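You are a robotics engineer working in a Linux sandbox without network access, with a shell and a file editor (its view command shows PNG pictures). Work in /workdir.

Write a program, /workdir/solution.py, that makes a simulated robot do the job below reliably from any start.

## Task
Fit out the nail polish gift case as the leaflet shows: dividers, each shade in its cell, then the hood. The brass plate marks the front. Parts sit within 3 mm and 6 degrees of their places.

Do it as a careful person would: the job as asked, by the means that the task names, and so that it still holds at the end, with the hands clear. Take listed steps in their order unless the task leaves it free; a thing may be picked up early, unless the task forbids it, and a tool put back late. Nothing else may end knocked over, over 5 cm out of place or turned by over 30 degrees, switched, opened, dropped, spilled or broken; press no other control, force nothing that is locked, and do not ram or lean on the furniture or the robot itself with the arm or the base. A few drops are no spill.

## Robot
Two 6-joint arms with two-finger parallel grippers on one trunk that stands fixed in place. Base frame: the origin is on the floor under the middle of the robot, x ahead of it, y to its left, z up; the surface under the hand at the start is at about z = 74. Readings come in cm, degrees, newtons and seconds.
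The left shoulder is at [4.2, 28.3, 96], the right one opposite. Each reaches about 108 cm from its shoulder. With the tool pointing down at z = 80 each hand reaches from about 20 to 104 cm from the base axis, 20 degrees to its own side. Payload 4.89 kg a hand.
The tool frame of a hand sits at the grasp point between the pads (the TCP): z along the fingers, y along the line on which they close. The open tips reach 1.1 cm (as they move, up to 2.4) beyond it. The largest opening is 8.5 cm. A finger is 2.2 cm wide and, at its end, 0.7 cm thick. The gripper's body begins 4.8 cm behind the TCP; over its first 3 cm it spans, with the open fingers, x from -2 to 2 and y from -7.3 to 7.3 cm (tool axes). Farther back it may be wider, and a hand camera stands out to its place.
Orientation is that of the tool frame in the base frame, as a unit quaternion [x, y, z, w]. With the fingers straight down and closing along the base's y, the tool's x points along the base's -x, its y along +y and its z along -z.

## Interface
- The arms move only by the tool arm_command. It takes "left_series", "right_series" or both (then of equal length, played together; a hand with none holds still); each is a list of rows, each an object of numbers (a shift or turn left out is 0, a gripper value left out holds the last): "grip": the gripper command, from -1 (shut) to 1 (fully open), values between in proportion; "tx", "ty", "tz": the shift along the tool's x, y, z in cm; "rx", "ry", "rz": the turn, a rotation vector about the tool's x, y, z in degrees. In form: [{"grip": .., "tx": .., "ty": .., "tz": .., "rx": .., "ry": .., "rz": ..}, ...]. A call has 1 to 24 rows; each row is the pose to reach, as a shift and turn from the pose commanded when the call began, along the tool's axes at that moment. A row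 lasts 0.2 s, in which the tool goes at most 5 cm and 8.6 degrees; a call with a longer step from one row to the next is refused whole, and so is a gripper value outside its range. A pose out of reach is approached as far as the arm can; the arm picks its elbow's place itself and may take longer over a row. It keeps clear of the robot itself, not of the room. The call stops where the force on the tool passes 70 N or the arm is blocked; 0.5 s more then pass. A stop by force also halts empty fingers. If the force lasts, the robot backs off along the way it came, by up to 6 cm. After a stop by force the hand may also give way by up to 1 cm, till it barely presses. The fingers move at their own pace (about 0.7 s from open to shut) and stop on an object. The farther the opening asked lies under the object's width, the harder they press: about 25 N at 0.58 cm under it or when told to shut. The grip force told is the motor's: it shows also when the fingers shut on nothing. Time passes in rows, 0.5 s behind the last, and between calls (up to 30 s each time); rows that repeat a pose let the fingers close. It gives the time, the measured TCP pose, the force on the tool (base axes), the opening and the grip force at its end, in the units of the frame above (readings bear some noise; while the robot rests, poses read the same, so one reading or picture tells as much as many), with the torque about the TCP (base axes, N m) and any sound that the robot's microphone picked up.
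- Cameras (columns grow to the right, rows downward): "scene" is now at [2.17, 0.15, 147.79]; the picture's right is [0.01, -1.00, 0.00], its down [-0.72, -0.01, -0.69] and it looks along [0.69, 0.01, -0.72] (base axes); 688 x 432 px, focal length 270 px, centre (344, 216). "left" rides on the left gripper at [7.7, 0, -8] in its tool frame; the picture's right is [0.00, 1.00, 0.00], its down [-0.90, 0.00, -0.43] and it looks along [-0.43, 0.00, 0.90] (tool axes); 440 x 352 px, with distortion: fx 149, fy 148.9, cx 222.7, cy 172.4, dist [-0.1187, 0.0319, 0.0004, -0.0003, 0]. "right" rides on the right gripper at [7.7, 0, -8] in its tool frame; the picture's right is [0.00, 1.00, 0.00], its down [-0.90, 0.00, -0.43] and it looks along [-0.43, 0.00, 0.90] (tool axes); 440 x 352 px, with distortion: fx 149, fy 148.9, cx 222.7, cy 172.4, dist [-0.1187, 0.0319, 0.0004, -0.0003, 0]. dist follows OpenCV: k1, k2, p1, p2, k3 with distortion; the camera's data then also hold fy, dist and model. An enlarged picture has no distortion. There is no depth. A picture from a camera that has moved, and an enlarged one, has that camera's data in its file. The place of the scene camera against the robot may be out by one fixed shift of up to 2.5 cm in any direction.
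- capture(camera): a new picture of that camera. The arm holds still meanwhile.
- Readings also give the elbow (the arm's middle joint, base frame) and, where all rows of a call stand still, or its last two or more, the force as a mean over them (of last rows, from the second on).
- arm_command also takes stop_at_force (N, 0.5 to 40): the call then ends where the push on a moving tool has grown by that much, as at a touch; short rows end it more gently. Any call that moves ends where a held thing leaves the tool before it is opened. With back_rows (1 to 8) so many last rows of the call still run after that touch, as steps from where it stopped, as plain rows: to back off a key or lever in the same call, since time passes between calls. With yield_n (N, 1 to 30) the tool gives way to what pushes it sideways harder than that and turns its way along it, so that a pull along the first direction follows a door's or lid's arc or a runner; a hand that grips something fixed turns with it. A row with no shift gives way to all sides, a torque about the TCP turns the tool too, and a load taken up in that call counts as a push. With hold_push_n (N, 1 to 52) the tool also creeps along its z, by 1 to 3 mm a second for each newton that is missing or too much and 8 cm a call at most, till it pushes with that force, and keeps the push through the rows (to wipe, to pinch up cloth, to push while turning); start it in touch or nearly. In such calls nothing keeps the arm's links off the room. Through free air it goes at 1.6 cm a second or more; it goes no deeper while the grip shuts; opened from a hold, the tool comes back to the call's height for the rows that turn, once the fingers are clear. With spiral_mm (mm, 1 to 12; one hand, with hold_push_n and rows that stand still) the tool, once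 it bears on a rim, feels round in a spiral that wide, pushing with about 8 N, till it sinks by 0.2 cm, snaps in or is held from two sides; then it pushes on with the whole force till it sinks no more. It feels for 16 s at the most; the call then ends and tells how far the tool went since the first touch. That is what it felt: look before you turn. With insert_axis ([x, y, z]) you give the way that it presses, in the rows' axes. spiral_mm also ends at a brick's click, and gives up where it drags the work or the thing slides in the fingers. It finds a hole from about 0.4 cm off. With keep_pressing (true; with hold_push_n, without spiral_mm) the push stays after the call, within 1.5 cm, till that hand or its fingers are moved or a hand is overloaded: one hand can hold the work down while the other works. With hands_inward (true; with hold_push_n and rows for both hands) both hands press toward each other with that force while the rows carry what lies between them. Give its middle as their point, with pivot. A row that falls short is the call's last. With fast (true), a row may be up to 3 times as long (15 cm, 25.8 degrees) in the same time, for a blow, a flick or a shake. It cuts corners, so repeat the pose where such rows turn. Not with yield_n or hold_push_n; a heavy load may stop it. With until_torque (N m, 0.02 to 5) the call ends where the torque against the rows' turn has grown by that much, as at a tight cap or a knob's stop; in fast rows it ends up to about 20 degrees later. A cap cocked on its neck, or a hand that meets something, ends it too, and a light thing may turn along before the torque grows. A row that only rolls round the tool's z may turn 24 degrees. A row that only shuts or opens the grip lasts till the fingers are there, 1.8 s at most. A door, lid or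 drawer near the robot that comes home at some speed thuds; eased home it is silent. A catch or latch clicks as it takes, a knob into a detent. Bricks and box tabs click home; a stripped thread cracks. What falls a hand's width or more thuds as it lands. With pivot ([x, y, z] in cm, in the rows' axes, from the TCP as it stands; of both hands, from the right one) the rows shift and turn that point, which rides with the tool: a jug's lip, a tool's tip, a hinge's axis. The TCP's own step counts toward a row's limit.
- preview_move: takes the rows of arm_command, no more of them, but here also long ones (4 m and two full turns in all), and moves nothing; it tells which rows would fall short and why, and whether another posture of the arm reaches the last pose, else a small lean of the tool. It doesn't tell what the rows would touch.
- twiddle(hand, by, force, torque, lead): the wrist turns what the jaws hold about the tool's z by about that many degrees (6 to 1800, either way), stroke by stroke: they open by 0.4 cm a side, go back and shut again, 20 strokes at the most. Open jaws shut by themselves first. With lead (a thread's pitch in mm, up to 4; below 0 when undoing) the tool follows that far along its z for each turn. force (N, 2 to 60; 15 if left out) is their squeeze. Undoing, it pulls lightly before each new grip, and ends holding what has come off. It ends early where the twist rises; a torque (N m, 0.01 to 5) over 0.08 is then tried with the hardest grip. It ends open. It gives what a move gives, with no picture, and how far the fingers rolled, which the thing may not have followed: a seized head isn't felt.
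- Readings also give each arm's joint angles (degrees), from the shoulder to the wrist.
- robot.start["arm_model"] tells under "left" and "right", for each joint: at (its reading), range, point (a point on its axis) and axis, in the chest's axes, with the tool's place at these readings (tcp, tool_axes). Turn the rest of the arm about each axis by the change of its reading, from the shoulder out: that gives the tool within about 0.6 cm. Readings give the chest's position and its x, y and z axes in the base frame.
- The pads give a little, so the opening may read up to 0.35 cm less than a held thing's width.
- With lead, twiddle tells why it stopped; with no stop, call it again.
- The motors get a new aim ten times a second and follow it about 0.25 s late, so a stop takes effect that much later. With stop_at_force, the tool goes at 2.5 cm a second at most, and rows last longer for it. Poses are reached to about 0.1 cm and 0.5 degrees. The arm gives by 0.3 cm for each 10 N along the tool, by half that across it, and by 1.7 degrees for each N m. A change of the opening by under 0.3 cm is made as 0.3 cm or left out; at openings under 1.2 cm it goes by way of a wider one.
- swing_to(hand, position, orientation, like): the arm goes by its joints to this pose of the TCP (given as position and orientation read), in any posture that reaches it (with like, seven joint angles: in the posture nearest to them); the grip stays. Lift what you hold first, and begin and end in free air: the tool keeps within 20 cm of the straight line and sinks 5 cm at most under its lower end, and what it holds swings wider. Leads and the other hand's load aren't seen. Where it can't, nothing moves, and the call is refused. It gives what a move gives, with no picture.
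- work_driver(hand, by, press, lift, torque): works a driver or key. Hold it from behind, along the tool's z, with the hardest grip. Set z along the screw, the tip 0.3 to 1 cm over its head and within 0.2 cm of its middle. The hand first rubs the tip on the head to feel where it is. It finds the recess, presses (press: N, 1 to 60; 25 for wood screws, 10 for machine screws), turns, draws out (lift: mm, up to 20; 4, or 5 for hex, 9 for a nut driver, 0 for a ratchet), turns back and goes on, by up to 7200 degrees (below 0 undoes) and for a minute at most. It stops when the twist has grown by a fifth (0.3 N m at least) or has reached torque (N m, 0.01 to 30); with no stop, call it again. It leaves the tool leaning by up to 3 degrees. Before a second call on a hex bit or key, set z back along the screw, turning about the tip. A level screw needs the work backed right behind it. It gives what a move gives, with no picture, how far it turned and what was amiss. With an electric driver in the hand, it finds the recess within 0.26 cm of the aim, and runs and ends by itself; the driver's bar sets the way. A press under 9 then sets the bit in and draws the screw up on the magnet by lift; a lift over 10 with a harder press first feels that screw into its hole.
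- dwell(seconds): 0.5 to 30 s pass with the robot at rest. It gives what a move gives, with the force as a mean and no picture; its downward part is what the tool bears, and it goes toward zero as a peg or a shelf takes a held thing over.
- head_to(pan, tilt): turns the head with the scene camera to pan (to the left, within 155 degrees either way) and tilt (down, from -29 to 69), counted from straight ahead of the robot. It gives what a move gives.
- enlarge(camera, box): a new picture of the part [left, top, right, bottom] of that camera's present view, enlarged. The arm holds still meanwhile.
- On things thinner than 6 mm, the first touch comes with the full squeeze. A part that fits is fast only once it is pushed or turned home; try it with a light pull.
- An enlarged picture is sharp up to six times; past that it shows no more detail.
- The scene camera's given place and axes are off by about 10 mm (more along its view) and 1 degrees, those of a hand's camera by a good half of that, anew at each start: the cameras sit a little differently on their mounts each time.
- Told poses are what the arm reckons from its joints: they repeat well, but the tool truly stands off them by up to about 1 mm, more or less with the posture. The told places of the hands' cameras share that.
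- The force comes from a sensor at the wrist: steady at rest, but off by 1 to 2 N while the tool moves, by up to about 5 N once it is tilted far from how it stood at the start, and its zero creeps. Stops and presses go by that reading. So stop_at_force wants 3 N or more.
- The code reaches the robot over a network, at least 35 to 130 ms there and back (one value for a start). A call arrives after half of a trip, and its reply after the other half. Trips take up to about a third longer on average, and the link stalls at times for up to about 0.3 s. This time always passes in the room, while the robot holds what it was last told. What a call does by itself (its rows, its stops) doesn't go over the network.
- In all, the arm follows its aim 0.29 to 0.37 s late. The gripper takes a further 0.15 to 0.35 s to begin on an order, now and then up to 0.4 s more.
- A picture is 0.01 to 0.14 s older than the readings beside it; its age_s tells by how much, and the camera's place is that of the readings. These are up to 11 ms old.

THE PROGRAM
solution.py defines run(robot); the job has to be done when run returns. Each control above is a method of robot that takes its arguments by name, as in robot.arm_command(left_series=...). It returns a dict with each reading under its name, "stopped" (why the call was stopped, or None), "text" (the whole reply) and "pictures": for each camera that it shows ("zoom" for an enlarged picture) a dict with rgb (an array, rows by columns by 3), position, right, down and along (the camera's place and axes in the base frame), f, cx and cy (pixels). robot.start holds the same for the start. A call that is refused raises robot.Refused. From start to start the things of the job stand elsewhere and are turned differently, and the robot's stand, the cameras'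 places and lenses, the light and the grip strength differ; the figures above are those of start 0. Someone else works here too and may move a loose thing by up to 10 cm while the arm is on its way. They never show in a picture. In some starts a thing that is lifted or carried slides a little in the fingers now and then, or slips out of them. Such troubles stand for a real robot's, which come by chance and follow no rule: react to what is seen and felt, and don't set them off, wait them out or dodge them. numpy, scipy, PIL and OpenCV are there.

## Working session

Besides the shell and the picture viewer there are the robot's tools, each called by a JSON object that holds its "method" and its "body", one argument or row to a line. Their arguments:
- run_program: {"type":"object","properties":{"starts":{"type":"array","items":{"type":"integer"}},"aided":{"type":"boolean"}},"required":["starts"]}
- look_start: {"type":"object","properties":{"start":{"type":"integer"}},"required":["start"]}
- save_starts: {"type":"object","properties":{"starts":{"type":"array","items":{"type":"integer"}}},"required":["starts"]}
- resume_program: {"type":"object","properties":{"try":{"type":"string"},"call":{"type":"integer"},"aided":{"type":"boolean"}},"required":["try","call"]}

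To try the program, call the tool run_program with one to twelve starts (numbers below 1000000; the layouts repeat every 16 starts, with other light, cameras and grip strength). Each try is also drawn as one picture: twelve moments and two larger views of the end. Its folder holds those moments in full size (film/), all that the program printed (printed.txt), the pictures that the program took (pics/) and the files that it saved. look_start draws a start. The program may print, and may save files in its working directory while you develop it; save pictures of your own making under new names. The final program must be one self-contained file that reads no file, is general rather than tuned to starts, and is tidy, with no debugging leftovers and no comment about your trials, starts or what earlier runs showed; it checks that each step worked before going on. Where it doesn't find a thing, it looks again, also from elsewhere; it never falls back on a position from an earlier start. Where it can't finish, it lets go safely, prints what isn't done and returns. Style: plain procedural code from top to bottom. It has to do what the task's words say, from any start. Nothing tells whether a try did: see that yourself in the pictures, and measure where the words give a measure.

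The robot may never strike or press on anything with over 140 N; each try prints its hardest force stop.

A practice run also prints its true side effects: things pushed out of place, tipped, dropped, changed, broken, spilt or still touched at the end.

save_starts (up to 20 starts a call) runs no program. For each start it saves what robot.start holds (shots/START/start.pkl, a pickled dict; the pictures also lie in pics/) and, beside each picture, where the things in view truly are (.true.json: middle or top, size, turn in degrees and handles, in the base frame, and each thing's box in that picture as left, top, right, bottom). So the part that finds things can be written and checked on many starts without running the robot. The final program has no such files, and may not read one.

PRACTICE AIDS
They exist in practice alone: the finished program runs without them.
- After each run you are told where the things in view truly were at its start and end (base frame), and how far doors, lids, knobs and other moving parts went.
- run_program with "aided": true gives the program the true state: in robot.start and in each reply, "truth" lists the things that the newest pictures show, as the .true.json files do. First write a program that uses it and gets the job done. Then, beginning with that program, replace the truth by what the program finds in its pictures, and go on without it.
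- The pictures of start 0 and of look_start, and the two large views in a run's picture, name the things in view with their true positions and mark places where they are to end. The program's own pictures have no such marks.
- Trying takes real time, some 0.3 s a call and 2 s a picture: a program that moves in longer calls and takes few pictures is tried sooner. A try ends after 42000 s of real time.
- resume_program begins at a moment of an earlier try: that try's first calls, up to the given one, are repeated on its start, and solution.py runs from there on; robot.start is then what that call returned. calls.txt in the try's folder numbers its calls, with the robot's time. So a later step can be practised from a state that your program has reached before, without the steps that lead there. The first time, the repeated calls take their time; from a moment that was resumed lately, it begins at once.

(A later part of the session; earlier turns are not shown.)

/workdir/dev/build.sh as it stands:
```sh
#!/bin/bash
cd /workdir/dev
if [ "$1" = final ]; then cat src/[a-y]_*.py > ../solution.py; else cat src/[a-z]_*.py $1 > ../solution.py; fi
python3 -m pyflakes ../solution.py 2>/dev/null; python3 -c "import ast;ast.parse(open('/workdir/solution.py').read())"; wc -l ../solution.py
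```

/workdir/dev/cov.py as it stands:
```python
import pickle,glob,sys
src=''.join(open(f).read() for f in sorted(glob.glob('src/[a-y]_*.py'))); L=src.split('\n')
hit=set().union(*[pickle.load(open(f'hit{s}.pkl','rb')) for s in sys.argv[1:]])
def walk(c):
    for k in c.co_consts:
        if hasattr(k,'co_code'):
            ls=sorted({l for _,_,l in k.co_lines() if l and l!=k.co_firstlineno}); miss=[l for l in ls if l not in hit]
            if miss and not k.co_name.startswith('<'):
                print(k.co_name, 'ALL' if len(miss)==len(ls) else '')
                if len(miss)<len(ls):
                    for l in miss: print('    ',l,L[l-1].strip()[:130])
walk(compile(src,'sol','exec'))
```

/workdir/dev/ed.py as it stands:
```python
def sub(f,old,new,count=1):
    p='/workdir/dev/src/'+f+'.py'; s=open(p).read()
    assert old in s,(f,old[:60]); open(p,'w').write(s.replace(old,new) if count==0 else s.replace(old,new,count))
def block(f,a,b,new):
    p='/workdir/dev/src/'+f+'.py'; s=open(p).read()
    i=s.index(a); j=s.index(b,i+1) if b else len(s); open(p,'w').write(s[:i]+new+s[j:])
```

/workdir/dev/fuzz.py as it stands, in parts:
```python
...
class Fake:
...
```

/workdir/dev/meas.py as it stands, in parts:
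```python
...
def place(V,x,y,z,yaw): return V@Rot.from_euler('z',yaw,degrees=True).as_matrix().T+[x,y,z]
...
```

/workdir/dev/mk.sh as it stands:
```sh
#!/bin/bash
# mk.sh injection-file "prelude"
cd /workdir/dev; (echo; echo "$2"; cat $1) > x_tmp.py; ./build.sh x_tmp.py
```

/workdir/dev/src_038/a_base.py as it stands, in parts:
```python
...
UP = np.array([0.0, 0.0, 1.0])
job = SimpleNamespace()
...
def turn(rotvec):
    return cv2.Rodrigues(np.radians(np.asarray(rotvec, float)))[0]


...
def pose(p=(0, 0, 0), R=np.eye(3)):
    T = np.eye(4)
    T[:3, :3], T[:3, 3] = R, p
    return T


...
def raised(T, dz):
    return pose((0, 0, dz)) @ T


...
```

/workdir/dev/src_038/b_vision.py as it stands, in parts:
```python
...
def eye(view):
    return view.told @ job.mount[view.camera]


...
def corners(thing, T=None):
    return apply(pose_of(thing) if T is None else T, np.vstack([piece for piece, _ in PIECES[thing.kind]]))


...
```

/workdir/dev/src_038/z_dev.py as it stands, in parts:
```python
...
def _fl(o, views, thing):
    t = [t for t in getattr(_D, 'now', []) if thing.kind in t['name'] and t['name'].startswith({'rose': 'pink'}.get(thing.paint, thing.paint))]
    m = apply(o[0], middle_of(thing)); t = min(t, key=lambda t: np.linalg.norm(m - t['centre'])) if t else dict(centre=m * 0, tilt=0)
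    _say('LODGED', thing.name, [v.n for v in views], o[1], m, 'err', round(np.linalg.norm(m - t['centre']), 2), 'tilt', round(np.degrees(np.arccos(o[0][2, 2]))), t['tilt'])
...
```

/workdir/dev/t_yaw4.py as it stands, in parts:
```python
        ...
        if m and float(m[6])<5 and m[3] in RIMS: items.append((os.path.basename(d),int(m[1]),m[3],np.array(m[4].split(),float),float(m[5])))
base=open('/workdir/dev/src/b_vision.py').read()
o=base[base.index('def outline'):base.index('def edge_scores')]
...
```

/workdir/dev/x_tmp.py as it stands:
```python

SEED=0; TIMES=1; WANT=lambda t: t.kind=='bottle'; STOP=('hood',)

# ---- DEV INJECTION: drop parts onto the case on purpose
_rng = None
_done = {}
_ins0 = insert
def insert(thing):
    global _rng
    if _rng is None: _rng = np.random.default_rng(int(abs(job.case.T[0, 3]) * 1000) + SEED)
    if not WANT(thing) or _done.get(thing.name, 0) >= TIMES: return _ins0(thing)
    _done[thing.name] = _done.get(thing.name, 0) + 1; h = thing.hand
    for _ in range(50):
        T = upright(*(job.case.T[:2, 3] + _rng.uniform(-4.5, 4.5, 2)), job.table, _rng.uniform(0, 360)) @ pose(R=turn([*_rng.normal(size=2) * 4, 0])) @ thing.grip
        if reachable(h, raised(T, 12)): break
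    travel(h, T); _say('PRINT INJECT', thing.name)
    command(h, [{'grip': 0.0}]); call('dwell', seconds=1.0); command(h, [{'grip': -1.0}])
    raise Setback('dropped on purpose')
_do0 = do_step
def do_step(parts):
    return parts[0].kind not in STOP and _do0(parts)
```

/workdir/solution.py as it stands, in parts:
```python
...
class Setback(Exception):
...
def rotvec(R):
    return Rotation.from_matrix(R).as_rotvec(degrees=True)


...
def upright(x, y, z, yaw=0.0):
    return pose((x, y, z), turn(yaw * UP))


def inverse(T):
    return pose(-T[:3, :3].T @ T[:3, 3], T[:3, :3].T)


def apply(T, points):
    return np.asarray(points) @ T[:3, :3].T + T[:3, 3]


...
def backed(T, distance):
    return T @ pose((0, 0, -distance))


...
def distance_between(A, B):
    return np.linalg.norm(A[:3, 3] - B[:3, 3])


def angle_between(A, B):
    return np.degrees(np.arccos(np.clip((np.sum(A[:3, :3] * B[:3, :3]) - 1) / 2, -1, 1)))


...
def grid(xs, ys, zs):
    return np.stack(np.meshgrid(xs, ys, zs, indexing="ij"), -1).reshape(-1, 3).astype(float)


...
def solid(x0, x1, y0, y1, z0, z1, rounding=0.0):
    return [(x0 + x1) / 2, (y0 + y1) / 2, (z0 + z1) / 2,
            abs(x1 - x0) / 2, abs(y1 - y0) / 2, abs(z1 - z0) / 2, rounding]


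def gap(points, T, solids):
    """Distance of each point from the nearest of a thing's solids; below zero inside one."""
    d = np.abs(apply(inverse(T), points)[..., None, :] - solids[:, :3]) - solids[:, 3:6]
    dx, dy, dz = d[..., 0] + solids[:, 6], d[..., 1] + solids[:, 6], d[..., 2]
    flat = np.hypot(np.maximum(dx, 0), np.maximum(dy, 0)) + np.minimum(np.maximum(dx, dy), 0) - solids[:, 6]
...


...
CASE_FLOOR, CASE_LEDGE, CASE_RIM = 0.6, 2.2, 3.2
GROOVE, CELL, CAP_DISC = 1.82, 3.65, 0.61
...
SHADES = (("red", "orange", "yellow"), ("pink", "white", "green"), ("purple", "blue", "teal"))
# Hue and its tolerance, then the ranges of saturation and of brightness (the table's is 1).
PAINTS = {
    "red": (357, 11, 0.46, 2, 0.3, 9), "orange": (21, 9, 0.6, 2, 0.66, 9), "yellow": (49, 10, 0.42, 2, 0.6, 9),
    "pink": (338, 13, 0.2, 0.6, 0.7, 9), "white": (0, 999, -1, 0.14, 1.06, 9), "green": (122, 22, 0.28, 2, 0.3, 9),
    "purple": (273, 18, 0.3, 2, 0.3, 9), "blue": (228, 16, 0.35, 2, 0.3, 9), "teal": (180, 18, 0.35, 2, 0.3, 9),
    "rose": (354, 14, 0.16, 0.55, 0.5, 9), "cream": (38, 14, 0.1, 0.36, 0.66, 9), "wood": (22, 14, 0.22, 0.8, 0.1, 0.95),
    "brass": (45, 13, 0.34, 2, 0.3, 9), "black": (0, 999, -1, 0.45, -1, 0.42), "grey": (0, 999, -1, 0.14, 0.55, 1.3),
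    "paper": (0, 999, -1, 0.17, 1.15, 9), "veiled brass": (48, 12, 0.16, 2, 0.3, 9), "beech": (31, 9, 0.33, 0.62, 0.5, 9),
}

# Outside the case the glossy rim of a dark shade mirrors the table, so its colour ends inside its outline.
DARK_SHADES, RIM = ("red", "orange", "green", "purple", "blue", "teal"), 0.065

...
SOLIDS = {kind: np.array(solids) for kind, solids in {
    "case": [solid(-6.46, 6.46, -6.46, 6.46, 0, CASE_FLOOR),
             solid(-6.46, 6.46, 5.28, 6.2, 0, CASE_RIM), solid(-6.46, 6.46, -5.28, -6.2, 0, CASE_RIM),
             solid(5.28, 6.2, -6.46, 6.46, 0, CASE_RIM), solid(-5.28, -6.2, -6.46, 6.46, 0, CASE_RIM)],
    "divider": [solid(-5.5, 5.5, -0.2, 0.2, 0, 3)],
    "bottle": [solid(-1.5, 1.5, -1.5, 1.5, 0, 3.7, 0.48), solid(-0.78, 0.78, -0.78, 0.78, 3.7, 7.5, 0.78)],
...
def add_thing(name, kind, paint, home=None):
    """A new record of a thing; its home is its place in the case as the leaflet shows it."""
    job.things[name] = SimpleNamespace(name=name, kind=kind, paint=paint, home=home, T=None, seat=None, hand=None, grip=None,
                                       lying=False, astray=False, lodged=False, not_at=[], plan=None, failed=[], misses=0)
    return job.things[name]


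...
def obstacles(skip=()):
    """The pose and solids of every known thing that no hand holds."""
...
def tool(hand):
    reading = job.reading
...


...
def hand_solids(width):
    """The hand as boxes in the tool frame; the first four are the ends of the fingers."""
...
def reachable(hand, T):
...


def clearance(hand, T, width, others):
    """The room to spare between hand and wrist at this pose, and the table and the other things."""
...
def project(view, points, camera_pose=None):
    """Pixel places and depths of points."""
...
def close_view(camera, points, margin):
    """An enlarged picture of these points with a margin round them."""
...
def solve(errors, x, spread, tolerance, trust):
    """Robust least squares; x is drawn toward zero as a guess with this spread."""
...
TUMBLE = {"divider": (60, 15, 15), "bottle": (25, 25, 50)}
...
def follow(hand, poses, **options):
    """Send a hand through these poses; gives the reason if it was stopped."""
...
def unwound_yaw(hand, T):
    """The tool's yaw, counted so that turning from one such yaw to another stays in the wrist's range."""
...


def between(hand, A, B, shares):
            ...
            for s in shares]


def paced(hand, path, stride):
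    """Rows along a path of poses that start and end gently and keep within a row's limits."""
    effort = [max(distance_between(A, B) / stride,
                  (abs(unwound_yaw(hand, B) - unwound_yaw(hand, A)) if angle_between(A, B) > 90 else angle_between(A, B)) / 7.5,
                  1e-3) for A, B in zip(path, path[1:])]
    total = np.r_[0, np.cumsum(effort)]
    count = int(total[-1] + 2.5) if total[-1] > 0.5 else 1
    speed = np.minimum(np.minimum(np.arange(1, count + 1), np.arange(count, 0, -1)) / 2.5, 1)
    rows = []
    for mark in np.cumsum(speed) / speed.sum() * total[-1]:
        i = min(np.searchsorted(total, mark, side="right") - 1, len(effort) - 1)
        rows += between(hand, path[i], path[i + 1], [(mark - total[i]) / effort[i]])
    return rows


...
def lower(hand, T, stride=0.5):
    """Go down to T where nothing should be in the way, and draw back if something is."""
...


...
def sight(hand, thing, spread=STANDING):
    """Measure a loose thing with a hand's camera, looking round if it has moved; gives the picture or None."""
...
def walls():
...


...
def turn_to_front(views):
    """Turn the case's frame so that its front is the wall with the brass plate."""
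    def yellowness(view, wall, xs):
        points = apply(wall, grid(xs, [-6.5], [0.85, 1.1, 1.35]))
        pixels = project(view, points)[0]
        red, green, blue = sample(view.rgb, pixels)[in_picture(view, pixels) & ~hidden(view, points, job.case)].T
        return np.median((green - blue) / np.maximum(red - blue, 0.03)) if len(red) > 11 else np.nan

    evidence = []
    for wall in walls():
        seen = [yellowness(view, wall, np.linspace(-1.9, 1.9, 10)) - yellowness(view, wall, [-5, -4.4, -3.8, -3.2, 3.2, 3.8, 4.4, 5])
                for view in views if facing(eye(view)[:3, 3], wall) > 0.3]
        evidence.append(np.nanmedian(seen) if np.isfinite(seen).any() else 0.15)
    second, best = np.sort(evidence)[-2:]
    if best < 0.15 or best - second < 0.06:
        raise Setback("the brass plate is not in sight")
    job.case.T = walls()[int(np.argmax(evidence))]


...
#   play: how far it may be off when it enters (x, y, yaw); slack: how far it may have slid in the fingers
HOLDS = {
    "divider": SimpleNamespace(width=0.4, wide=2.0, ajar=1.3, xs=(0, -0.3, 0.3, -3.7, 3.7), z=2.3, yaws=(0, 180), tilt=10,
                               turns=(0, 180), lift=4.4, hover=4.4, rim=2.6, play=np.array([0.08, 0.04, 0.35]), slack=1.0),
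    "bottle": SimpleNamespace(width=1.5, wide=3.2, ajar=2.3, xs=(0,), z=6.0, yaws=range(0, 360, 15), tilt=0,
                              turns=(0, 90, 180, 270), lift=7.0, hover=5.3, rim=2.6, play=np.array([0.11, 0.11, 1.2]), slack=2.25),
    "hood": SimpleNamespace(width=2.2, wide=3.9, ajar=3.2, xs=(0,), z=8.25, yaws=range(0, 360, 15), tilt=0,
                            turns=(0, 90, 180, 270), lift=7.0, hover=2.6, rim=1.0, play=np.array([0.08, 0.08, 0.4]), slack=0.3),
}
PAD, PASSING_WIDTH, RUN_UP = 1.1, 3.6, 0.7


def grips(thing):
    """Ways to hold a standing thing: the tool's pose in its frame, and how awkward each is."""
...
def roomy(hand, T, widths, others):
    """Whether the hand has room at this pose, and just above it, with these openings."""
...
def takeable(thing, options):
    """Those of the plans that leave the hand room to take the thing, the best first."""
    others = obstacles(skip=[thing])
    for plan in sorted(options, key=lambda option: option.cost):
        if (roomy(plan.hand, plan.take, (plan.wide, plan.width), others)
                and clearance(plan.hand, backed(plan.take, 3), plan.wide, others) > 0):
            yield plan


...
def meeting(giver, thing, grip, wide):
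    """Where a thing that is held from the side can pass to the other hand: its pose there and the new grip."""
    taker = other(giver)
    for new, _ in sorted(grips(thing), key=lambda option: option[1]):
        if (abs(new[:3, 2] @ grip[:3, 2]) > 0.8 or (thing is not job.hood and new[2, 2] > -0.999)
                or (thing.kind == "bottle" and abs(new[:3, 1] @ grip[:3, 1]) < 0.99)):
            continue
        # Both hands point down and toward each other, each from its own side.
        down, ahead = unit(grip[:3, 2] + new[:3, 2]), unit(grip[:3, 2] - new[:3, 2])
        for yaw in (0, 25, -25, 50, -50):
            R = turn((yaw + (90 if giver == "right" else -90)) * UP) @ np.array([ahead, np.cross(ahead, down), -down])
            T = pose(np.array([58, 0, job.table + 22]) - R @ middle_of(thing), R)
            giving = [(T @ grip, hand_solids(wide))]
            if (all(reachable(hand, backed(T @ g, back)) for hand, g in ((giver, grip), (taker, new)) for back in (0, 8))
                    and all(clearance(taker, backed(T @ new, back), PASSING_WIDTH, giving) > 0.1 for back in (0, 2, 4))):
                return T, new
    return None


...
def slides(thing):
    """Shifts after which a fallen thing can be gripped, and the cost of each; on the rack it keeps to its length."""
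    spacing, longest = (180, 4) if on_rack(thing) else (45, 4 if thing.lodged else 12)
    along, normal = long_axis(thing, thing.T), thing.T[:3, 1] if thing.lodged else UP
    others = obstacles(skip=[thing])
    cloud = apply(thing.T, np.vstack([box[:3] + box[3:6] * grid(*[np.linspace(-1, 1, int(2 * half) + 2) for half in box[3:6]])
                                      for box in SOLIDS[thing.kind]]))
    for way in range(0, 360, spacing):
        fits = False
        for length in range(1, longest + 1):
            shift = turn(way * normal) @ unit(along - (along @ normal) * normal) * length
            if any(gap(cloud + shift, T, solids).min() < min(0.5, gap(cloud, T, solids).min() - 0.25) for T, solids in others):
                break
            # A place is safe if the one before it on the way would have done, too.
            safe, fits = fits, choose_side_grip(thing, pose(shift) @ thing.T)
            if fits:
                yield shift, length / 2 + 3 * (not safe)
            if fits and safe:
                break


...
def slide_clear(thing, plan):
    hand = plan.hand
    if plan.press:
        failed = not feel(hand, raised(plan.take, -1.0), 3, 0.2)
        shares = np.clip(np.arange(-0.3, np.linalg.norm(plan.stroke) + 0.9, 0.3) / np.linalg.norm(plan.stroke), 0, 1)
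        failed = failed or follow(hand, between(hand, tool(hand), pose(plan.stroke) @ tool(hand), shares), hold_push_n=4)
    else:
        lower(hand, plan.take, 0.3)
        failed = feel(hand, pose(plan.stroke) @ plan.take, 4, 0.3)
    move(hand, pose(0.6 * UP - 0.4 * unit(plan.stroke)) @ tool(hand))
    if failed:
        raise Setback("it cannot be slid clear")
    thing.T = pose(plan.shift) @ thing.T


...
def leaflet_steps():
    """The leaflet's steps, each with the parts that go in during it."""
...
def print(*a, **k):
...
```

```bash
cd /workdir/dev; cat x_flip.py; grep -h "INJECT\|PRINT\|SCORE" ../runs/03[01]_start46/dev.txt | cut -c1-150; tail -8 x_on.py
```

```text
# ---- DEV INJECTION: drop the hood on purpose, from a resumed state
_pick0 = pick
_DROPS = list(DROPS)
def pick(thing):
    was = thing.astray
    _pick0(thing)
    if thing is not job.hood or not thing.hand or thing.astray or not _DROPS: return
    x, y, z, az, tilt = _DROPS.pop(0); h = thing.hand
    _say('PRINT INJECT', x, y, z, az, tilt)
    opts = [pose((x, y, job.table + z), turn((az + d) * UP) @ turn([0, tilt, 0]) @ turn(q * UP)) @ pose((0, 0, -3.4)) @ thing.grip for q in (0, 90, 180, 270) for d in (0, 30, -30)]
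    opts = [T for T in opts if reachable(h, T) and reachable(h, aloft(h, T))]; opts = [T for T in opts if clearance(h, T, 2.2, obstacles()) > 0 and abs(T[2, 1]) < 0.7] or opts
    T = min(opts, key=lambda T: abs(unwound_yaw(h, T) - unwound_yaw(h, tool(h))))
    travel(h, T)
    try: lower(h, T)
    except Setback: pass
    command(h, [{'grip': 0.3}]); call('dwell', seconds=1.5); move(h, backed(tool(h), 3), raised(backed(tool(h), 3), 6)); command(h, [{'grip': -1.0}])
    raise Setback('dropped on purpose')
def _run(robot):
    d = pickle.load(open(STATE, 'rb')); rd = d.pop('reading'); vars(job).update(d)
    job.robot, job.skins, job.reading = robot, {}, dict(rd); job.reading.update(robot.start)
    for _ in range(len(_DROPS) + 2):
        fit_part(job.hood); job.hood.failed = []
    print('hood seated' if job.hood.seat is not None else 'hood NOT seated')
    for h in HANDS: park(h)
_pick1 = pick
_FLIPS = [1]
def pick(thing):
    _pick1(thing)
    if not (thing.hand and thing.lying and _FLIPS and opening(thing.hand) > 5): return
    _FLIPS.pop(); h = thing.hand; P = pose_of(thing)
    axis = unit(np.cross(UP, P[:3, 2])); opts = []
    for yaw in range(0, 360, 20):
        for lean in (62, 55):
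            Q = pose((*FLIP, job.table + 9.5), turn(yaw * UP) @ turn(lean * axis) @ P[:3, :3]) @ pose((0, 0, -3.4)); T = Q @ thing.grip
            if reachable(h, T) and reachable(h, aloft(h, T)) and clearance(h, T, 8.5, obstacles()) > 0: opts.append((abs(unwound_yaw(h, T) - unwound_yaw(h, tool(h))) - 10 * lean, T))
    _say('PRINT FLIP', len(opts))
    T = min(opts, key=lambda o: o[0])[1]; travel(h, T)
    try: feel(h, T, 5, 0.4)
    except Setback: pass
    command(h, [{'grip': 1.0}]); call('dwell', seconds=1.5); move(h, backed(tool(h), 5), raised(backed(tool(h), 5), 6)); command(h, [{'grip': -1.0}])
    raise Setback('flipped on purpose')
[12 t679] PRINT INJECT 72 16 10 70 -72
[18 t696] PRINT hood: dropped on purpose
[35 t735] PRINT FLIP 24
[42 t752] PRINT hood: flipped on purpose
[69 t807] PRINT hood: it has moved
[118 t912] PRINT hood seated
[121 t920] SCORE (0.1, 1, 'orange polish') (0.1, 1, 'orange polish') []
[12 t679] PRINT INJECT 66 -10 14 10 4
[18 t692] PRINT hood: dropped on purpose
[65 t802] PRINT INJECT 62 -4 14 50 -6
[71 t813] PRINT hood: dropped on purpose
[111 t892] PRINT LATE DROP
[115 t899] PRINT hood: dropped late on purpose
[159 t988] PRINT hood seated
[161 t993] SCORE (0.14, 0, 'hood') (0.04, 1, 'orange polish') []
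    for h in HANDS: park(h)
_ph0 = press_home
_LATE = [1]
def press_home(thing, seat):
    if not _LATE: return _ph0(thing, seat)
    _LATE.pop(); h = thing.hand; _say('PRINT LATE DROP')
    command(h, [{'grip': 0.3}]); call('dwell', seconds=1.5); move(h, raised(tool(h), 3)); command(h, [{'grip': -1.0}])
    raise Setback('dropped late on purpose')
```

```bash
cd /workdir/dev; sed -i "s/^    job.robot, job.skins, job.reading = robot, {}, dict(rd); job.reading.update(robot.start)/&; job.rack.paint = 'beech'\n    for t in job.things.values(): t.lodged = False/" x_flip.py; ./mk.sh x_flip.py "STATE='/workdir/runs/024_start46/state_0353_part.pkl'; DROPS=[(72,16,10,70,-72)]; FLIP=(68,12)"
```

```text
2208 ../solution.py
```

{"method": "resume_program", "body": {
  "try": "024_start46",
  "call": 353,
  "aided": true
}}

```text
start 46: the program ran to its end; ended at 898 s after 111 calls; force stops 0; side effects: none; picture: runs/039_start46/film.png
truly, at the start (base frame, cm): gift case middle [64.2, -6.3, 75.6], turned 29.0 degrees; pink divider middle [70.5, -27.0, 76.1], turned -90.0 degrees; pink divider middle [74.5, -27.0, 76.1], turned -90.0 degrees; cream divider middle [78.5, -27.0, 76.1], turned -90.0 degrees; cream divider middle [82.5, -27.0, 76.1], turned -90.0 degrees; red polish bottle middle [78.3, -12.4, 77.7], turned -153.0 degrees; orange polish bottle middle [69.8, 26.2, 77.7], turned -105.0 degrees; yellow polish bottle middle [78.8, 7.8, 77.7], turned -71.0 degrees; pink polish bottle middle [79.8, 1.0, 77.7], turned 41.0 degrees; white polish bottle middle [77.6, 14.5, 77.7], turned -27.0 degrees; green polish bottle middle [91.0, -3.7, 77.7], turned -76.0 degrees; purple polish bottle middle [89.1, -11.5, 77.7], turned 21.0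 degrees; blue polish bottle middle [81.1, -6.0, 77.7], turned -69.0 degrees; teal polish bottle middle [53.4, 9.4, 77.7], turned 156.0 degrees; clear hood middle [72.4, -46.1, 78.4], turned -136.0 degrees
truly, at the end (base frame, cm): gift case middle [64.1, -6.3, 75.6], turned 29.0 degrees; pink divider middle [63.2, -4.8, 76.1], turned 29.0 degrees; pink divider middle [65.0, -7.9, 76.1], turned -151.0 degrees; cream divider middle [65.7, -5.5, 76.1], turned -61.0 degrees; cream divider middle [62.5, -7.2, 76.1], turned -61.0 degrees; red polish bottle middle [59.1, -4.9, 78.3], turned -150.0 degrees; orange polish bottle middle [62.3, -3.2, 78.3], turned -62.0 degrees; yellow polish bottle middle [65.5, -1.6, 78.3], turned -61.0 degrees; pink polish bottle middle [61.0, -8.1, 78.3], turned 29.0 degrees; white polish bottle middle [64.1, -6.4, 78.3], turned -61.0 degrees; green polish bottle middle [67.3, -4.5, 78.3], turned -61.0 degrees; purple polish bottle middle [62.6, -11.3, 78.3], turned 29.0 degrees; blue polish bottle middle [65.8, -9.5, 78.3], turned -61.0 degrees; teal polish bottle middle [69.0, -7.7, 78.3], turned 119.0 degrees; clear hood middle [64.1, -6.3, 80.6], turned 119.0 degrees
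hood: dropped on purpose
hood: flipped on purpose
hood seated
```

```bash
cd /workdir/dev; grep -E "plan hood|closed|PRINT|SCORE|PASSED" ../runs/039_start46/dev.txt | cut -c1-130; cat fuzz.py
```

```text
[0 t657]   plan hood right [ 72.2  -46.27  83.57] yaw -15.00 tilt 0.00 cost 0.16 w 2.2 stroke None
[3 t661]   plan hood right [ 72.31 -46.13  83.58] yaw -16.78 tilt 0.02 cost 0.08 w 2.2 stroke None
[11 t677]   closed 2.17 21.8 [-0.4, 0.0, -0.2]
[12 t680] PRINT INJECT 72 16 10 70 -72
[18 t696] PRINT hood: dropped on purpose
[29 t721]   plan hood right [72.39 17.56 86.66] yaw 27.73 tilt 14.80 cost -2.12 w 6.8 stroke None
[32 t728]   plan hood right [72.29 17.38 86.62] yaw 27.88 tilt 14.10 cost -2.26 w 6.8 stroke None
[38 t742]   closed 6.76 21.3 [-0.6, -0.8, 1.2]
[39 t744] PRINT FLIP 16
[46 t760] PRINT hood: flipped on purpose
[57 t779]   plan hood left [73.98  3.38 83.07] yaw 14.26 tilt 6.73 cost -1.49 w 0.28 stroke None
[61 t791]   plan hood left [73.46  2.17 83.28] yaw 14.26 tilt 4.07 cost -2.33 w 0.28 stroke None
[67 t804]   closed 0.3 17.8 [-0.1, 0.5, 1.1]
[74 t824]   closed 2.2 22.1 [0.4, 1.2, 5.8]
[76 t828] PASSED hood [58.05  4.46 96.3 ] yaw -92.73 tilt 86.22 [[-2.7, 0.8, 6.1], [-3.0, -0.9, -0.1]]
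[83 t849]   plan hood right [53.   13.   83.57] yaw 75.00 tilt 0.00 cost 0.33 w 2.2 stroke None
[86 t853]   plan hood right [53.01 12.81 83.55] yaw 73.64 tilt 0.01 cost 0.16 w 2.2 stroke None
[94 t867]   closed 2.2 22.0 [-0.7, -0.3, -0.4]
[108 t891] PRINT hood seated
[110 t897] SCORE (0.26, 0, 'yellow polish') (0.1, 1, 'orange polish') []
"""Drive the job logic with a kinematic fake robot, real (mismatched) pictures and random vision outcomes."""
exec(open('t_base.py').read())
import traceback,re,collections,io,contextlib
seed=int(sys.argv[1]); secs=float(sys.argv[2]); rng=np.random.default_rng(seed)
hit=set()
mon=sys.monitoring; mon.use_tool_id(1,'c')
def on_line(code,line):
    if code.co_filename=='sol': hit.add(line)
    return mon.DISABLE
mon.register_callback(1,mon.events.LINE,on_line); mon.set_events(1,mon.events.LINE)
class Refused(Exception): pass
class Fake:
    Refused=Refused
    def __init__(s,run,rd):
        s.rd=dict(rd); s.pics=collections.defaultdict(list); s.n=0
        for f in sorted(glob.glob(run+'/view_*.pkl')):
            p,c=pickle.load(open(f,'rb')); s.pics['scene' if c=='scene' else 'hand'].append(p)
    def arm_command(s,**k):
        s.n+=1
        if s.n>1500: raise KeyboardInterrupt
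        h='left' if 'left_series' in k else 'right'; rows=k[h+'_series']; assert 1<=len(rows)<=24
        T=tool(h); stop=None; prev=np.eye(4)
        for r in rows:
            if 'tx' in r:
                P=pose([r['tx'],r['ty'],r['tz']],turn([r['rx'],r['ry'],r['rz']])); assert np.isfinite(P).all()
                if distance_between(P,prev)>5 or angle_between(P,prev)>8.6: BAD['long row '+traceback.extract_stack()[-5].name+'<'+traceback.extract_stack()[-6].name]+=1
                prev=P
        r=rows[-1]
        if 'grip' in r:
            w=(r['grip']+1)*4.25
            if r['grip']==-1 and rng.random()<0.9:
                fr=[f for f in (sys._getframe(i) for i in range(1,5)) if f.f_code.co_name=='close_on']
                w=fr[0].f_locals['width'] if fr else 0
            s.rd[h+'_width']=w
        else:
            caller=[f.name for f in traceback.extract_stack()]
            ld=held_by(h); low=None
            if 'stop_at_force' in k and 'lower' not in caller and rng.random()<0.95:
                floor=job.table+(ld.home[2,3] if ld and 'press_home' in caller else 0)
                for q in rows:
                    P=T@pose([q['tx'],q['ty'],q['tz']],turn([q['rx'],q['ry'],q['rz']]))
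                    z=corners(ld,P@inverse(ld.grip))[:,2].min() if ld else apply(P,hand_skin(opening(h))[0])[:,2].min()
                    if z<floor or ('slide_clear' in caller and k['stop_at_force']==3): low=q; break
            if low: stop='touch'; r=low
            elif rng.random()<P_STOP: stop='force'; r=rows[rng.integers(len(rows))]
            if held_by(h) and rng.random()<P_SLIP: stop='left'; s.rd[h+'_width']=0.0
            T=T@pose([r['tx'],r['ty'],r['tz']],turn([r['rx'],r['ry'],r['rz']]))
            s.rd[h+'_position']=list(T[:3,3]); s.rd[h+'_orientation']=list(Rotation.from_matrix(T[:3,:3]).as_quat())
        return dict(s.rd,stopped=stop)
    def pic(s,camera):
        ps=s.pics['scene' if camera=='scene' else 'hand']; p=dict(ps[rng.integers(len(ps))])
        if camera!='scene':
            C=tool(camera)@CAMERA_PLACE; p.update(position=C[:3,3],right=C[:3,0],down=C[:3,1],along=C[:3,2],f=rng.uniform(150,400),cx=220,cy=176); p.pop('fy',None)
        return p
    def capture(s,camera): return dict(s.rd,pictures={camera:s.pic(camera)})
    def enlarge(s,camera,box):
        W,H=job.lens[camera].size
        assert 0<=box[0]<box[2]<=W and 0<=box[1]<box[3]<=H,box
        return dict(s.rd,pictures={'zoom':s.pic(camera)})
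BAD=collections.Counter(); seen=set()
_refine,_best,_fit_hood,_shades=refine,best_spot,fit_hood,shades_show
def refine(view,thing,T,window,spread=STANDING,frame=None):
    if rng.random()<P_REAL: _refine(view,thing,T,window,spread,frame)
    ok=GOOD[0]
    own=job.things[thing.name]; P=pose_of(own); far=0 if P is None else min(0.3,0.1*distance_between(P,T)+0.003*angle_between(alike(own,T) if own.T is not None else T,P))
    return np.float64(0.9-far if ok else rng.uniform(0,0.3)),nudged(T,pose(T[:3,3]),rng.normal(size=6)*[0.03,0.03,0,0,0,1.5 if thing.kind=='bottle' else 0.2])
_mv=make_view; GOOD=[True]
def make_view(*a):
    GOOD[0]=rng.random()>P_BLIND; return _mv(*a)
def best_spot(view,thing,stance,spots):
    _best(view,thing,stance,spots if len(spots)<3000 else spots[rng.choice(len(spots),3000)])
    if not len(spots): return 0.0,None
    c=spots[rng.choice(len(spots),6)]; c=c[np.argmin(np.linalg.norm(c[:,:2]-[80,-5],axis=1))]
    if thing.T is not None and rng.random()<0.85 and fallen(thing.T)==stance.startswith('fallen'): return np.float64(GOOD[0]),thing.T
    return np.float64(rng.uniform(0.3,1)*GOOD[0]),upright(*c,rng.uniform(0,360))@STANCES[stance][2]
def fit_hood(view,*g):
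    if rng.random()<0.03: _fit_hood(view,*g)
    if not GOOD[0]: return 0.0,np.eye(4)
    if g: return np.float64(0.8),g[0]
    R=turn(rng.uniform(0,360)*UP)@turn([[0,0,0],[8,0,0],[90,0,0],[160,0,0]][rng.integers(4)])
    T=pose((rng.uniform(50,100),rng.uniform(-55,20),0),R); return np.float64(0.8),raised(T,job.table-corners(job.hood,T)[:,2].min())
def shades_show(v): _shades(v); return GOOD[0]
t0=time.time(); runs=[d for d in glob.glob('/workdir/runs/02[348]_start*')]; N=0; done=0
while time.time()-t0<secs:
    run=runs[rng.integers(len(runs))]; fs=sorted(glob.glob(run+'/state_*_part.pkl')); f=fs[-1-rng.integers(2)] if rng.random()<0.25 else fs[rng.integers(len(fs))]
    d=pickle.load(open(f,'rb')); vars(job).clear(); vars(job).update(d); job.skins={}; job.robot=Fake(run,d['reading'])
    P_STOP,P_SLIP,P_BLIND,P_REAL=rng.choice([0.005,0.04]),rng.choice([0.01,0.06]),rng.choice([0.03,0.25]),0.04
    part=next((p for p in job.parts if p.hand),None) or next((p for p in job.parts if p.seat is None),None)
    if not part: continue
    if not part.hand and rng.random()<0.5 and part is not job.hood:
        part.astray=True; part.T=upright(*(part.T[:2,3]+rng.normal(size=2)*3),job.table,rng.uniform(0,360))@STANCES['fallen '+part.kind][2]
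    out=io.StringIO(); N+=1
    try:
        with contextlib.redirect_stdout(out):
            if rng.random()<0.04: persist('b',2,get_bearings)
            else: fit_part(part); done+=part.seat is not None
        if len(sys.argv)>3: print(part.name,job.robot.n,round(time.time()-t0),out.getvalue().split("\n")[:9])
    except KeyboardInterrupt: BAD['endless']+=1
    except Exception as e:
        tb=traceback.extract_tb(e.__traceback__); key=(type(e).__name__,tuple(x.name for x in tb[-4:]))
        BAD[key]+=1
        if key not in seen: seen.add(key); print(f,part.name,repr(e)[:200],[(x.name,x.lineno) for x in tb[1:]],flush=True)
print(N,done,BAD); pickle.dump(hit,open(f'hit{seed}.pkl','wb'))
```

```bash
cd /workdir/dev; python3 - <<'E'
s=open('fuzz.py').read()
s=s.replace("def shades_show(v):","""_fl=fit_lodged
def fit_lodged(views,thing):
    if rng.random()<0.15: _fl(views,thing)
    if rng.random()<0.3: return np.eye(4),np.zeros(len(views))
    if thing.lodged and rng.random()<0.8: return thing.T,np.full(len(views),20.)
    R=turn(rng.uniform(0,360)*UP)@turn([0,rng.choice([0,15]),0])@turn([rng.choice([0,30,90,90,130,180]),0,0])
    T=pose((*(job.case.T[:2,3]+rng.normal(size=2)*3),0),R)
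    return raised(T,job.table+rng.choice([0.6,2,3.6])-corners(thing,T)[:,2].min()),np.full(len(views),20.)
def shades_show(v):""")
s=s.replace("job.robot=Fake(run,d['reading'])\n","job.robot=Fake(run,d['reading']); job.rack.paint='beech'\n    for t in job.things.values(): t.lodged=False\n")
s=s.replace("    out=io.StringIO(); N+=1","        if rng.random()<0.4: part.T=None\n    out=io.StringIO(); N+=1")
open('fuzz.py','w').write(s)
E
export OMP_NUM_THREADS=1; (python3 fuzz.py 21 450 > f1.txt 2>&1 &  python3 fuzz.py 22 450 > f2.txt 2>&1; wait); cut -c1-600 f1.txt f2.txt; python3 cov.py 21 22 | cut -c1-150 | head -50
```

```text
Still running in the background as job /tmp/bash_jobs.1000/d8134227a74c (pid 14364).
```

```bash
cat /tmp/bash_jobs.1000/d8134227a74c/stdout /tmp/bash_jobs.1000/d8134227a74c/stderr
```

```text
74 46 Counter()
188 148 Counter()
Setback ALL
square ALL
rounded_square ALL
add_thing ALL
call 
     258 except job.robot.Refused as refusal:
     259 raise Setback(f"{control} was refused: {refusal}") from refusal
locate 
     1104 thing.not_at = []
     1105 raise Setback(f"the {thing.name} is not in sight")
survey ALL
find_lodged 
     1223 return False
study_case 
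     1321 raise Setback("the case was seen from too few sides")
     1326 job.heights[hand] = job.case.T[2, 3]
     1327 job.table = np.mean(list(job.heights.values()))
     1328 return [view for view, _ in sightings]
align_head_camera ALL
turn_to_front ALL
get_bearings 
     1369 views = head_views()
     1370 align_head_camera(views)
     1371 find_leaflet()
     1372 survey(views)
     1373 turn_to_front(close_ups + views)
approach 
     1692 raise Setback("no grip suits it")
slide_clear 
     1730 raise Setback("it cannot be slid clear")
hand_over 
     1787 raise Setback("it has slipped out of the fingers")
insert 
     1939 set_down(thing)
     1940 raise Setback("it does not go into its seat")
leaflet_steps ALL
prepare ALL
do_step ALL
run ALL
```

```bash
cd /workdir/dev; ./build.sh final; awk 'length>120 {print FILENAME":"FNR": "length}' src/[a-y]_*.py | wc -l; awk 'length>120 {print substr(FILENAME,5,1)":"FNR":"$0}' src/[a-y]_*.py
```

```text
2048 ../solution.py
32
a:133:    "rose": (354, 14, 0.16, 0.55, 0.5, 9), "cream": (38, 14, 0.1, 0.36, 0.66, 9), "wood": (22, 14, 0.22, 0.8, 0.1, 0.95),
a:135:    "paper": (0, 999, -1, 0.17, 1.15, 9), "veiled brass": (48, 12, 0.16, 2, 0.3, 9), "beech": (31, 9, 0.33, 0.62, 0.5, 9),
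a:168:    "rack": [solid(-6, 6, -8.6, 8.6, -2, RACK_FLOOR)] + [solid(-4.8, 4.8, y - 0.75, y + 0.75, 0, 1.3) for y in RACK_SLOTS],
a:202:    job.things[name] = SimpleNamespace(name=name, kind=kind, paint=paint, home=home, T=None, seat=None, hand=None, grip=None,
a:203:                                       lying=False, astray=False, lodged=False, not_at=[], plan=None, failed=[], misses=0)
b:98:        margins = [(spread - np.abs(wrap(h - hue))) / 6, (s - s0) / 0.1, (s1 - s) / 0.1, (v - v0) / 0.14, (v1 - v) / 0.14]
b:277:        k = np.clip(k + (strength[rows, k + 1] > strength[rows, k]) - (strength[rows, k - 1] > strength[rows, k]), 1, last)
b:294:    return np.sum((project(marks.view, apply(T, marks.points), camera)[0] - marks.pixels) * marks.normals, 1) * marks.scale
b:312:        x = x - np.linalg.solve(J.T @ (weight[:, None] * J) + np.diag(1 / spread ** 2), J.T @ (weight * r) + x / spread ** 2)
b:512:        guesses.append(clue.camera + rays * (job.table + chance.uniform(0, 7, (1500, 1)) - clue.camera[2]) / rays[:, 2:])
b:528:        centres, R = centres[picks] + jitter[:, :3], R[picks] * Rotation.from_rotvec(jitter[:, 3:] * TUMBLE[thing.kind], True)
c:19:            rows.append(dict(zip(("tx", "ty", "tz", "rx", "ry", "rz"), map(float, np.r_[step[:3, 3], rotvec(step[:3, :3])]))))
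c:37:    return [pose(A[:3, 3] + s * (B[:3, 3] - A[:3, 3]), turn((yaw_a + s * (yaw_b - yaw_a)) * UP) @ lean @ turn(s * change))
c:44:                  (abs(unwound_yaw(hand, B) - unwound_yaw(hand, A)) if angle_between(A, B) > 90 else angle_between(A, B)) / 7.5,
d:43:    return [close_view("scene", grid([42, 114], [y - 30, y + 30], [job.table, job.table + 8]), 0) for y in (-40, -8, 24)]
d:184:    """Look from several sides whether a dropped divider or bottle has lodged near a place; tells whether it is there."""
d:322:        seen = [yellowness(view, wall, np.linspace(-1.9, 1.9, 10)) - yellowness(view, wall, [-5, -4.4, -3.8, -3.2, 3.2, 3.8, 4.4, 5])
e:12:    "divider": SimpleNamespace(width=0.4, wide=2.0, ajar=1.3, xs=(0, -0.3, 0.3, -3.7, 3.7), z=2.3, yaws=(0, 180), tilt=10,
e:13:                               turns=(0, 180), lift=4.4, hover=4.4, rim=2.6, play=np.array([0.08, 0.04, 0.35]), slack=1.0),
e:15:                              turns=(0, 90, 180, 270), lift=7.0, hover=5.3, rim=2.6, play=np.array([0.11, 0.11, 1.2]), slack=2.25),
e:17:                            turns=(0, 90, 180, 270), lift=7.0, hover=2.6, rim=1.0, play=np.array([0.08, 0.08, 0.4]), slack=0.3),
e:128:    return next((plan for plan in takeable(thing, options) if roomy(plan.hand, plan.put, (hold.ajar, hold.width), others)), None)
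e:144:            if (all(reachable(hand, backed(T @ g, back)) for hand, g in ((giver, grip), (taker, new)) for back in (0, 8))
e:145:                    and all(clearance(taker, backed(T @ new, back), PASSING_WIDTH, giving) > 0.1 for back in (0, 2, 4))):
e:175:    cloud = apply(thing.T, np.vstack([box[:3] + box[3:6] * grid(*[np.linspace(-1, 1, int(2 * half) + 2) for half in box[3:6]])
e:181:            if any(gap(cloud + shift, T, solids).min() < min(0.5, gap(cloud, T, solids).min() - 0.25) for T, solids in others):
e:192:    """Poses of shut fingertips that can move a fallen thing this way, their costs, and whether they press on its top."""
e:274:    loose = [part for part in job.parts if part is not thing and part.seat is None and part.T is not None and not part.astray]
f:67:        failed = failed or follow(hand, between(hand, tool(hand), pose(plan.stroke) @ tool(hand), shares), hold_push_n=4)
f:88:    if thing is job.hood and not thing.astray and distance_between(plan.put @ inverse(plan.grip), job.case.T @ thing.home) < 1:
f:96:    if not (thing.lodged or sight(hand, thing)) or distance_between(thing.T, before) > 0.6 or angle_between(thing.T, before) > 25:
f:295:        [add_thing(SHADES[row][column] + " polish", "bottle", SHADES[row][column], upright(CELL * (column - 1), CELL * (1 - row), CASE_FLOOR))
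```

```bash
cd /workdir/dev; cp -r src src_039; cat > e.py <<'E'
from ed import *
block('a_base','PAINTS = {','# Outside the case','''PAINTS = {
    "red": (357, 11, 0.46, 2, 0.3, 9), "orange": (21, 9, 0.6, 2, 0.66, 9), "yellow": (49, 10, 0.42, 2, 0.6, 9),
    "pink": (338, 13, 0.2, 0.6, 0.7, 9), "white": (0, 999, -1, 0.14, 1.06, 9), "green": (122, 22, 0.28, 2, 0.3, 9),
    "purple": (273, 18, 0.3, 2, 0.3, 9), "blue": (228, 16, 0.35, 2, 0.3, 9), "teal": (180, 18, 0.35, 2, 0.3, 9),
    "rose": (354, 14, 0.16, 0.55, 0.5, 9), "cream": (38, 14, 0.1, 0.36, 0.66, 9),
    "wood": (22, 14, 0.22, 0.8, 0.1, 0.95), "beech": (31, 9, 0.33, 0.62, 0.5, 9),
    "brass": (45, 13, 0.34, 2, 0.3, 9), "veiled brass": (48, 12, 0.16, 2, 0.3, 9),
    "black": (0, 999, -1, 0.45, -1, 0.42), "grey": (0, 999, -1, 0.14, 0.55, 1.3), "paper": (0, 999, -1, 0.17, 1.15, 9),
}

''')
sub('a_base','''RACK_FLOOR)] + [solid(-4.8''','''RACK_FLOOR)]
            + [solid(-4.8''')
block('a_base','    """A new record of a thing;','    return job.things[name]','''    """A new record of a thing.

    home: its place in the case as the leaflet shows it; seat: that place, once it is in
    T: its pose while it is loose; hand, grip: the hand that holds it, and the tool's pose in its frame
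    astray: it has been dropped or moved; lodged: it rests in or on something; lying: it is held from the side
    not_at: places where it was sought in vain; plan, failed: the present and the spoilt plans for taking it
    misses: how often it has met the rim of its seat
    """
    job.things[name] = SimpleNamespace(
        name=name, kind=kind, paint=paint, home=home, seat=None, T=None, hand=None, grip=None,
        astray=False, lodged=False, lying=False, not_at=[], plan=None, failed=[], misses=0)
''')
sub('b_vision','''(s1 - s) / 0.1, (v - v0)''','''(s1 - s) / 0.1,
                   (v - v0)''')
sub('b_vision','''        k = np.clip(k + (strength[rows, k + 1] > strength[rows, k]) - (strength[rows, k - 1] > strength[rows, k]), 1, last)
''','''        here = strength[rows, k]
        k = np.clip(k + (strength[rows, k + 1] > here) - (strength[rows, k - 1] > here), 1, last)
''')
sub('b_vision','''    return np.sum((project(marks.view, apply(T, marks.points), camera)[0] - marks.pixels) * marks.normals, 1) * marks.scale
''','''    pixels = project(marks.view, apply(T, marks.points), camera)[0]
    return np.sum((pixels - marks.pixels) * marks.normals, 1) * marks.scale
''')
sub('b_vision','''        x = x - np.linalg.solve(J.T @ (weight[:, None] * J) + np.diag(1 / spread ** 2), J.T @ (weight * r) + x / spread ** 2)
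''','''        curvature = J.T @ (weight[:, None] * J) + np.diag(1 / spread ** 2)
        x = x - np.linalg.solve(curvature, J.T @ (weight * r) + x / spread ** 2)
''')
sub('b_vision','''        guesses.append(clue.camera + rays * (job.table + chance.uniform(0, 7, (1500, 1)) - clue.camera[2]) / rays[:, 2:])
''','''        heights = job.table + chance.uniform(0, 7, (1500, 1))
        guesses.append(clue.camera + rays * (heights - clue.camera[2]) / rays[:, 2:])
''')
sub('b_vision','''        centres, R = centres[picks] + jitter[:, :3], R[picks] * Rotation.from_rotvec(jitter[:, 3:] * TUMBLE[thing.kind], True)
''','''        centres = centres[picks] + jitter[:, :3]
        R = R[picks] * Rotation.from_rotvec(jitter[:, 3:] * TUMBLE[thing.kind], degrees=True)
''')
sub('c_motion','''            rows.append(dict(zip(("tx", "ty", "tz", "rx", "ry", "rz"), map(float, np.r_[step[:3, 3], rotvec(step[:3, :3])]))))
''','''            values = np.r_[step[:3, 3], rotvec(step[:3, :3])].tolist()
            rows.append(dict(zip(("tx", "ty", "tz", "rx", "ry", "rz"), values)))
''')
sub('c_motion','''    return [pose(A[:3, 3] + s * (B[:3, 3] - A[:3, 3]), turn((yaw_a + s * (yaw_b - yaw_a)) * UP) @ lean @ turn(s * change))
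            for s in shares]
''','''    shift, swing = B[:3, 3] - A[:3, 3], yaw_b - yaw_a
    return [pose(A[:3, 3] + s * shift, turn((yaw_a + s * swing) * UP) @ lean @ turn(s * change)) for s in shares]
''')
block('c_motion','    effort = [max(distance_between','    total = np.r_','''    def turning(A, B):
        angle = angle_between(A, B)
        return abs(unwound_yaw(hand, B) - unwound_yaw(hand, A)) if angle > 90 else angle

    effort = [max(distance_between(A, B) / stride, turning(A, B) / 7.5, 1e-3) for A, B in zip(path, path[1:])]
''')
sub('d_survey','''    return [close_view("scene", grid([42, 114], [y - 30, y + 30], [job.table, job.table + 8]), 0) for y in (-40, -8, 24)]
''','''    strips = [grid([42, 114], [y - 30, y + 30], [job.table, job.table + 8]) for y in (-40, -8, 24)]
    return [close_view("scene", strip, 0) for strip in strips]
''')
sub('d_survey','Look from several sides whether a dropped divider or bottle has lodged near a place; tells whether it is there.','Look from several sides for a dropped divider or bottle, however it rests; tells whether it is near a place.')
sub('d_survey','''    evidence = []
    for wall in walls():
        seen = [yellowness(view, wall, np.linspace(-1.9, 1.9, 10)) - yellowness(view, wall, [-5, -4.4, -3.8, -3.2, 3.2, 3.8, 4.4, 5])
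''','''    plate, beside, evidence = np.linspace(-1.9, 1.9, 10), [-5, -4.4, -3.8, -3.2, 3.2, 3.8, 4.4, 5], []
    for wall in walls():
        seen = [yellowness(view, wall, plate) - yellowness(view, wall, beside)
''')
block('e_plan','HOLDS = {','PAD, PASSING','''HOLDS = {
    "divider": SimpleNamespace(
        width=0.4, wide=2.0, ajar=1.3, xs=(0, -0.3, 0.3, -3.7, 3.7), z=2.3, yaws=(0, 180), tilt=10,
        turns=(0, 180), lift=4.4, hover=4.4, rim=2.6, play=np.array([0.08, 0.04, 0.35]), slack=1.0),
    "bottle": SimpleNamespace(
        width=1.5, wide=3.2, ajar=2.3, xs=(0,), z=6.0, yaws=range(0, 360, 15), tilt=0,
        turns=(0, 90, 180, 270), lift=7.0, hover=5.3, rim=2.6, play=np.array([0.11, 0.11, 1.2]), slack=2.25),
    "hood": SimpleNamespace(
        width=2.2, wide=3.9, ajar=3.2, xs=(0,), z=8.25, yaws=range(0, 360, 15), tilt=0,
        turns=(0, 90, 180, 270), lift=7.0, hover=2.6, rim=1.0, play=np.array([0.08, 0.08, 0.4]), slack=0.3),
}
''')
sub('e_plan','''    others = obstacles(skip=[thing])
    return next((plan for plan in takeable(thing, options) if roomy(plan.hand, plan.put, (hold.ajar, hold.width), others)), None)
''','''    others, widths = obstacles(skip=[thing]), (hold.ajar, hold.width)
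    return next((plan for plan in takeable(thing, options) if roomy(plan.hand, plan.put, widths, others)), None)
''')
block('e_plan','            giving = [(T @ grip','                return T, new','''            give, take = T @ grip, T @ new
            giving = [(give, hand_solids(wide))]
            if (all(reachable(giver, backed(give, back)) and reachable(taker, backed(take, back)) for back in (0, 8))
                    and all(clearance(taker, backed(take, back), PASSING_WIDTH, giving) > 0.1 for back in (0, 2, 4))):
''')
block('e_plan','    others = obstacles(skip=[thing])\n    cloud','    for way in range','''    lattices = [grid(*[np.linspace(-half, half, int(2 * half) + 2) for half in box[3:6]]) + box[:3]
                for box in SOLIDS[thing.kind]]
    cloud = apply(thing.T, np.vstack(lattices))
    others = [(T, solids, min(0.5, gap(cloud, T, solids).min() - 0.25)) for T, solids in obstacles(skip=[thing])]
''')
sub('e_plan','''.min() < min(0.5, gap(cloud, T, solids).min() - 0.25) for T, solids in others):''','''.min() < least for T, solids, least in others):''')
sub('e_plan','their costs, and whether they press on its top.','their costs, and whether they drag it.')
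sub('e_plan','''if part is not thing and part.seat is None and part.T is not None and not part.astray]''','''
             if part is not thing and part.seat is None and part.T is not None and not part.astray]''')
sub('e_plan','job.parts \n','job.parts\n')
block('f_job','        shares = np.clip(np.arange(-0.3','    else:\n        lower(hand, plan.take, 0.3)','''        length = np.linalg.norm(plan.stroke)
        shares = np.clip(np.arange(-0.3, length + 0.9, 0.3) / length, 0, 1)
        rows = between(hand, tool(hand), pose(plan.stroke) @ tool(hand), shares)
        failed = failed or follow(hand, rows, hold_push_n=4)
''')
sub('f_job','''    if thing is job.hood and not thing.astray and distance_between(plan.put @ inverse(plan.grip), job.case.T @ thing.home) < 1:
''','''    if thing is job.hood and not thing.astray and distance_between(plan.put @ inverse(plan.grip), job.case.T) < 3:
''')
sub('f_job','''    if not (thing.lodged or sight(hand, thing)) or distance_between(thing.T, before) > 0.6 or angle_between(thing.T, before) > 25:
''','''    seen = thing.lodged or sight(hand, thing)
    if not seen or distance_between(thing.T, before) > 0.6 or angle_between(thing.T, before) > 25:
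''')
sub('f_job','''        [add_thing(SHADES[row][column] + " polish", "bottle", SHADES[row][column], upright(CELL * (column - 1), CELL * (1 - row), CASE_FLOOR))
         for row in range(3) for column in (2, 1, 0)],
''','''        [add_thing(shade + " polish", "bottle", shade, upright(x, y, CASE_FLOOR))
         for row, y in zip(SHADES, (CELL, 0, -CELL)) for shade, x in zip(reversed(row), (CELL, 0, -CELL))],
''')
E
python3 e.py; ./build.sh final; awk 'length>120 {print substr(FILENAME,5,1)":"FNR":"$0}' src/[a-y]_*.py; python3 - <<'E'
import ast,re
s=open('/workdir/solution.py').read(); t=ast.parse(s)
names=[n.name for n in t.body if isinstance(n,ast.FunctionDef)]
for n in t.body:
    if isinstance(n,ast.Assign):
        for x in ast.walk(n.targets[0]):
            if isinstance(x,ast.Name): names.append(x.id)
print([n for n in set(names) if len(re.findall(r'\b'+n+r'\b',s))<2])
exec(s); job.things={}
print([(p.paint,p.home[:2,3].tolist()) for p in leaflet_steps()[2]])
E
./build.sh
```

```text
2077 ../solution.py
[]
[('yellow', [3.65, 3.65]), ('orange', [0.0, 3.65]), ('red', [-3.65, 3.65]), ('green', [3.65, 0.0]), ('white', [0.0, 0.0]), ('pink', [-3.65, 0.0]), ('teal', [3.65, -3.65]), ('blue', [0.0, -3.65]), ('purple', [-3.65, -3.65])]
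2192 ../solution.py
```

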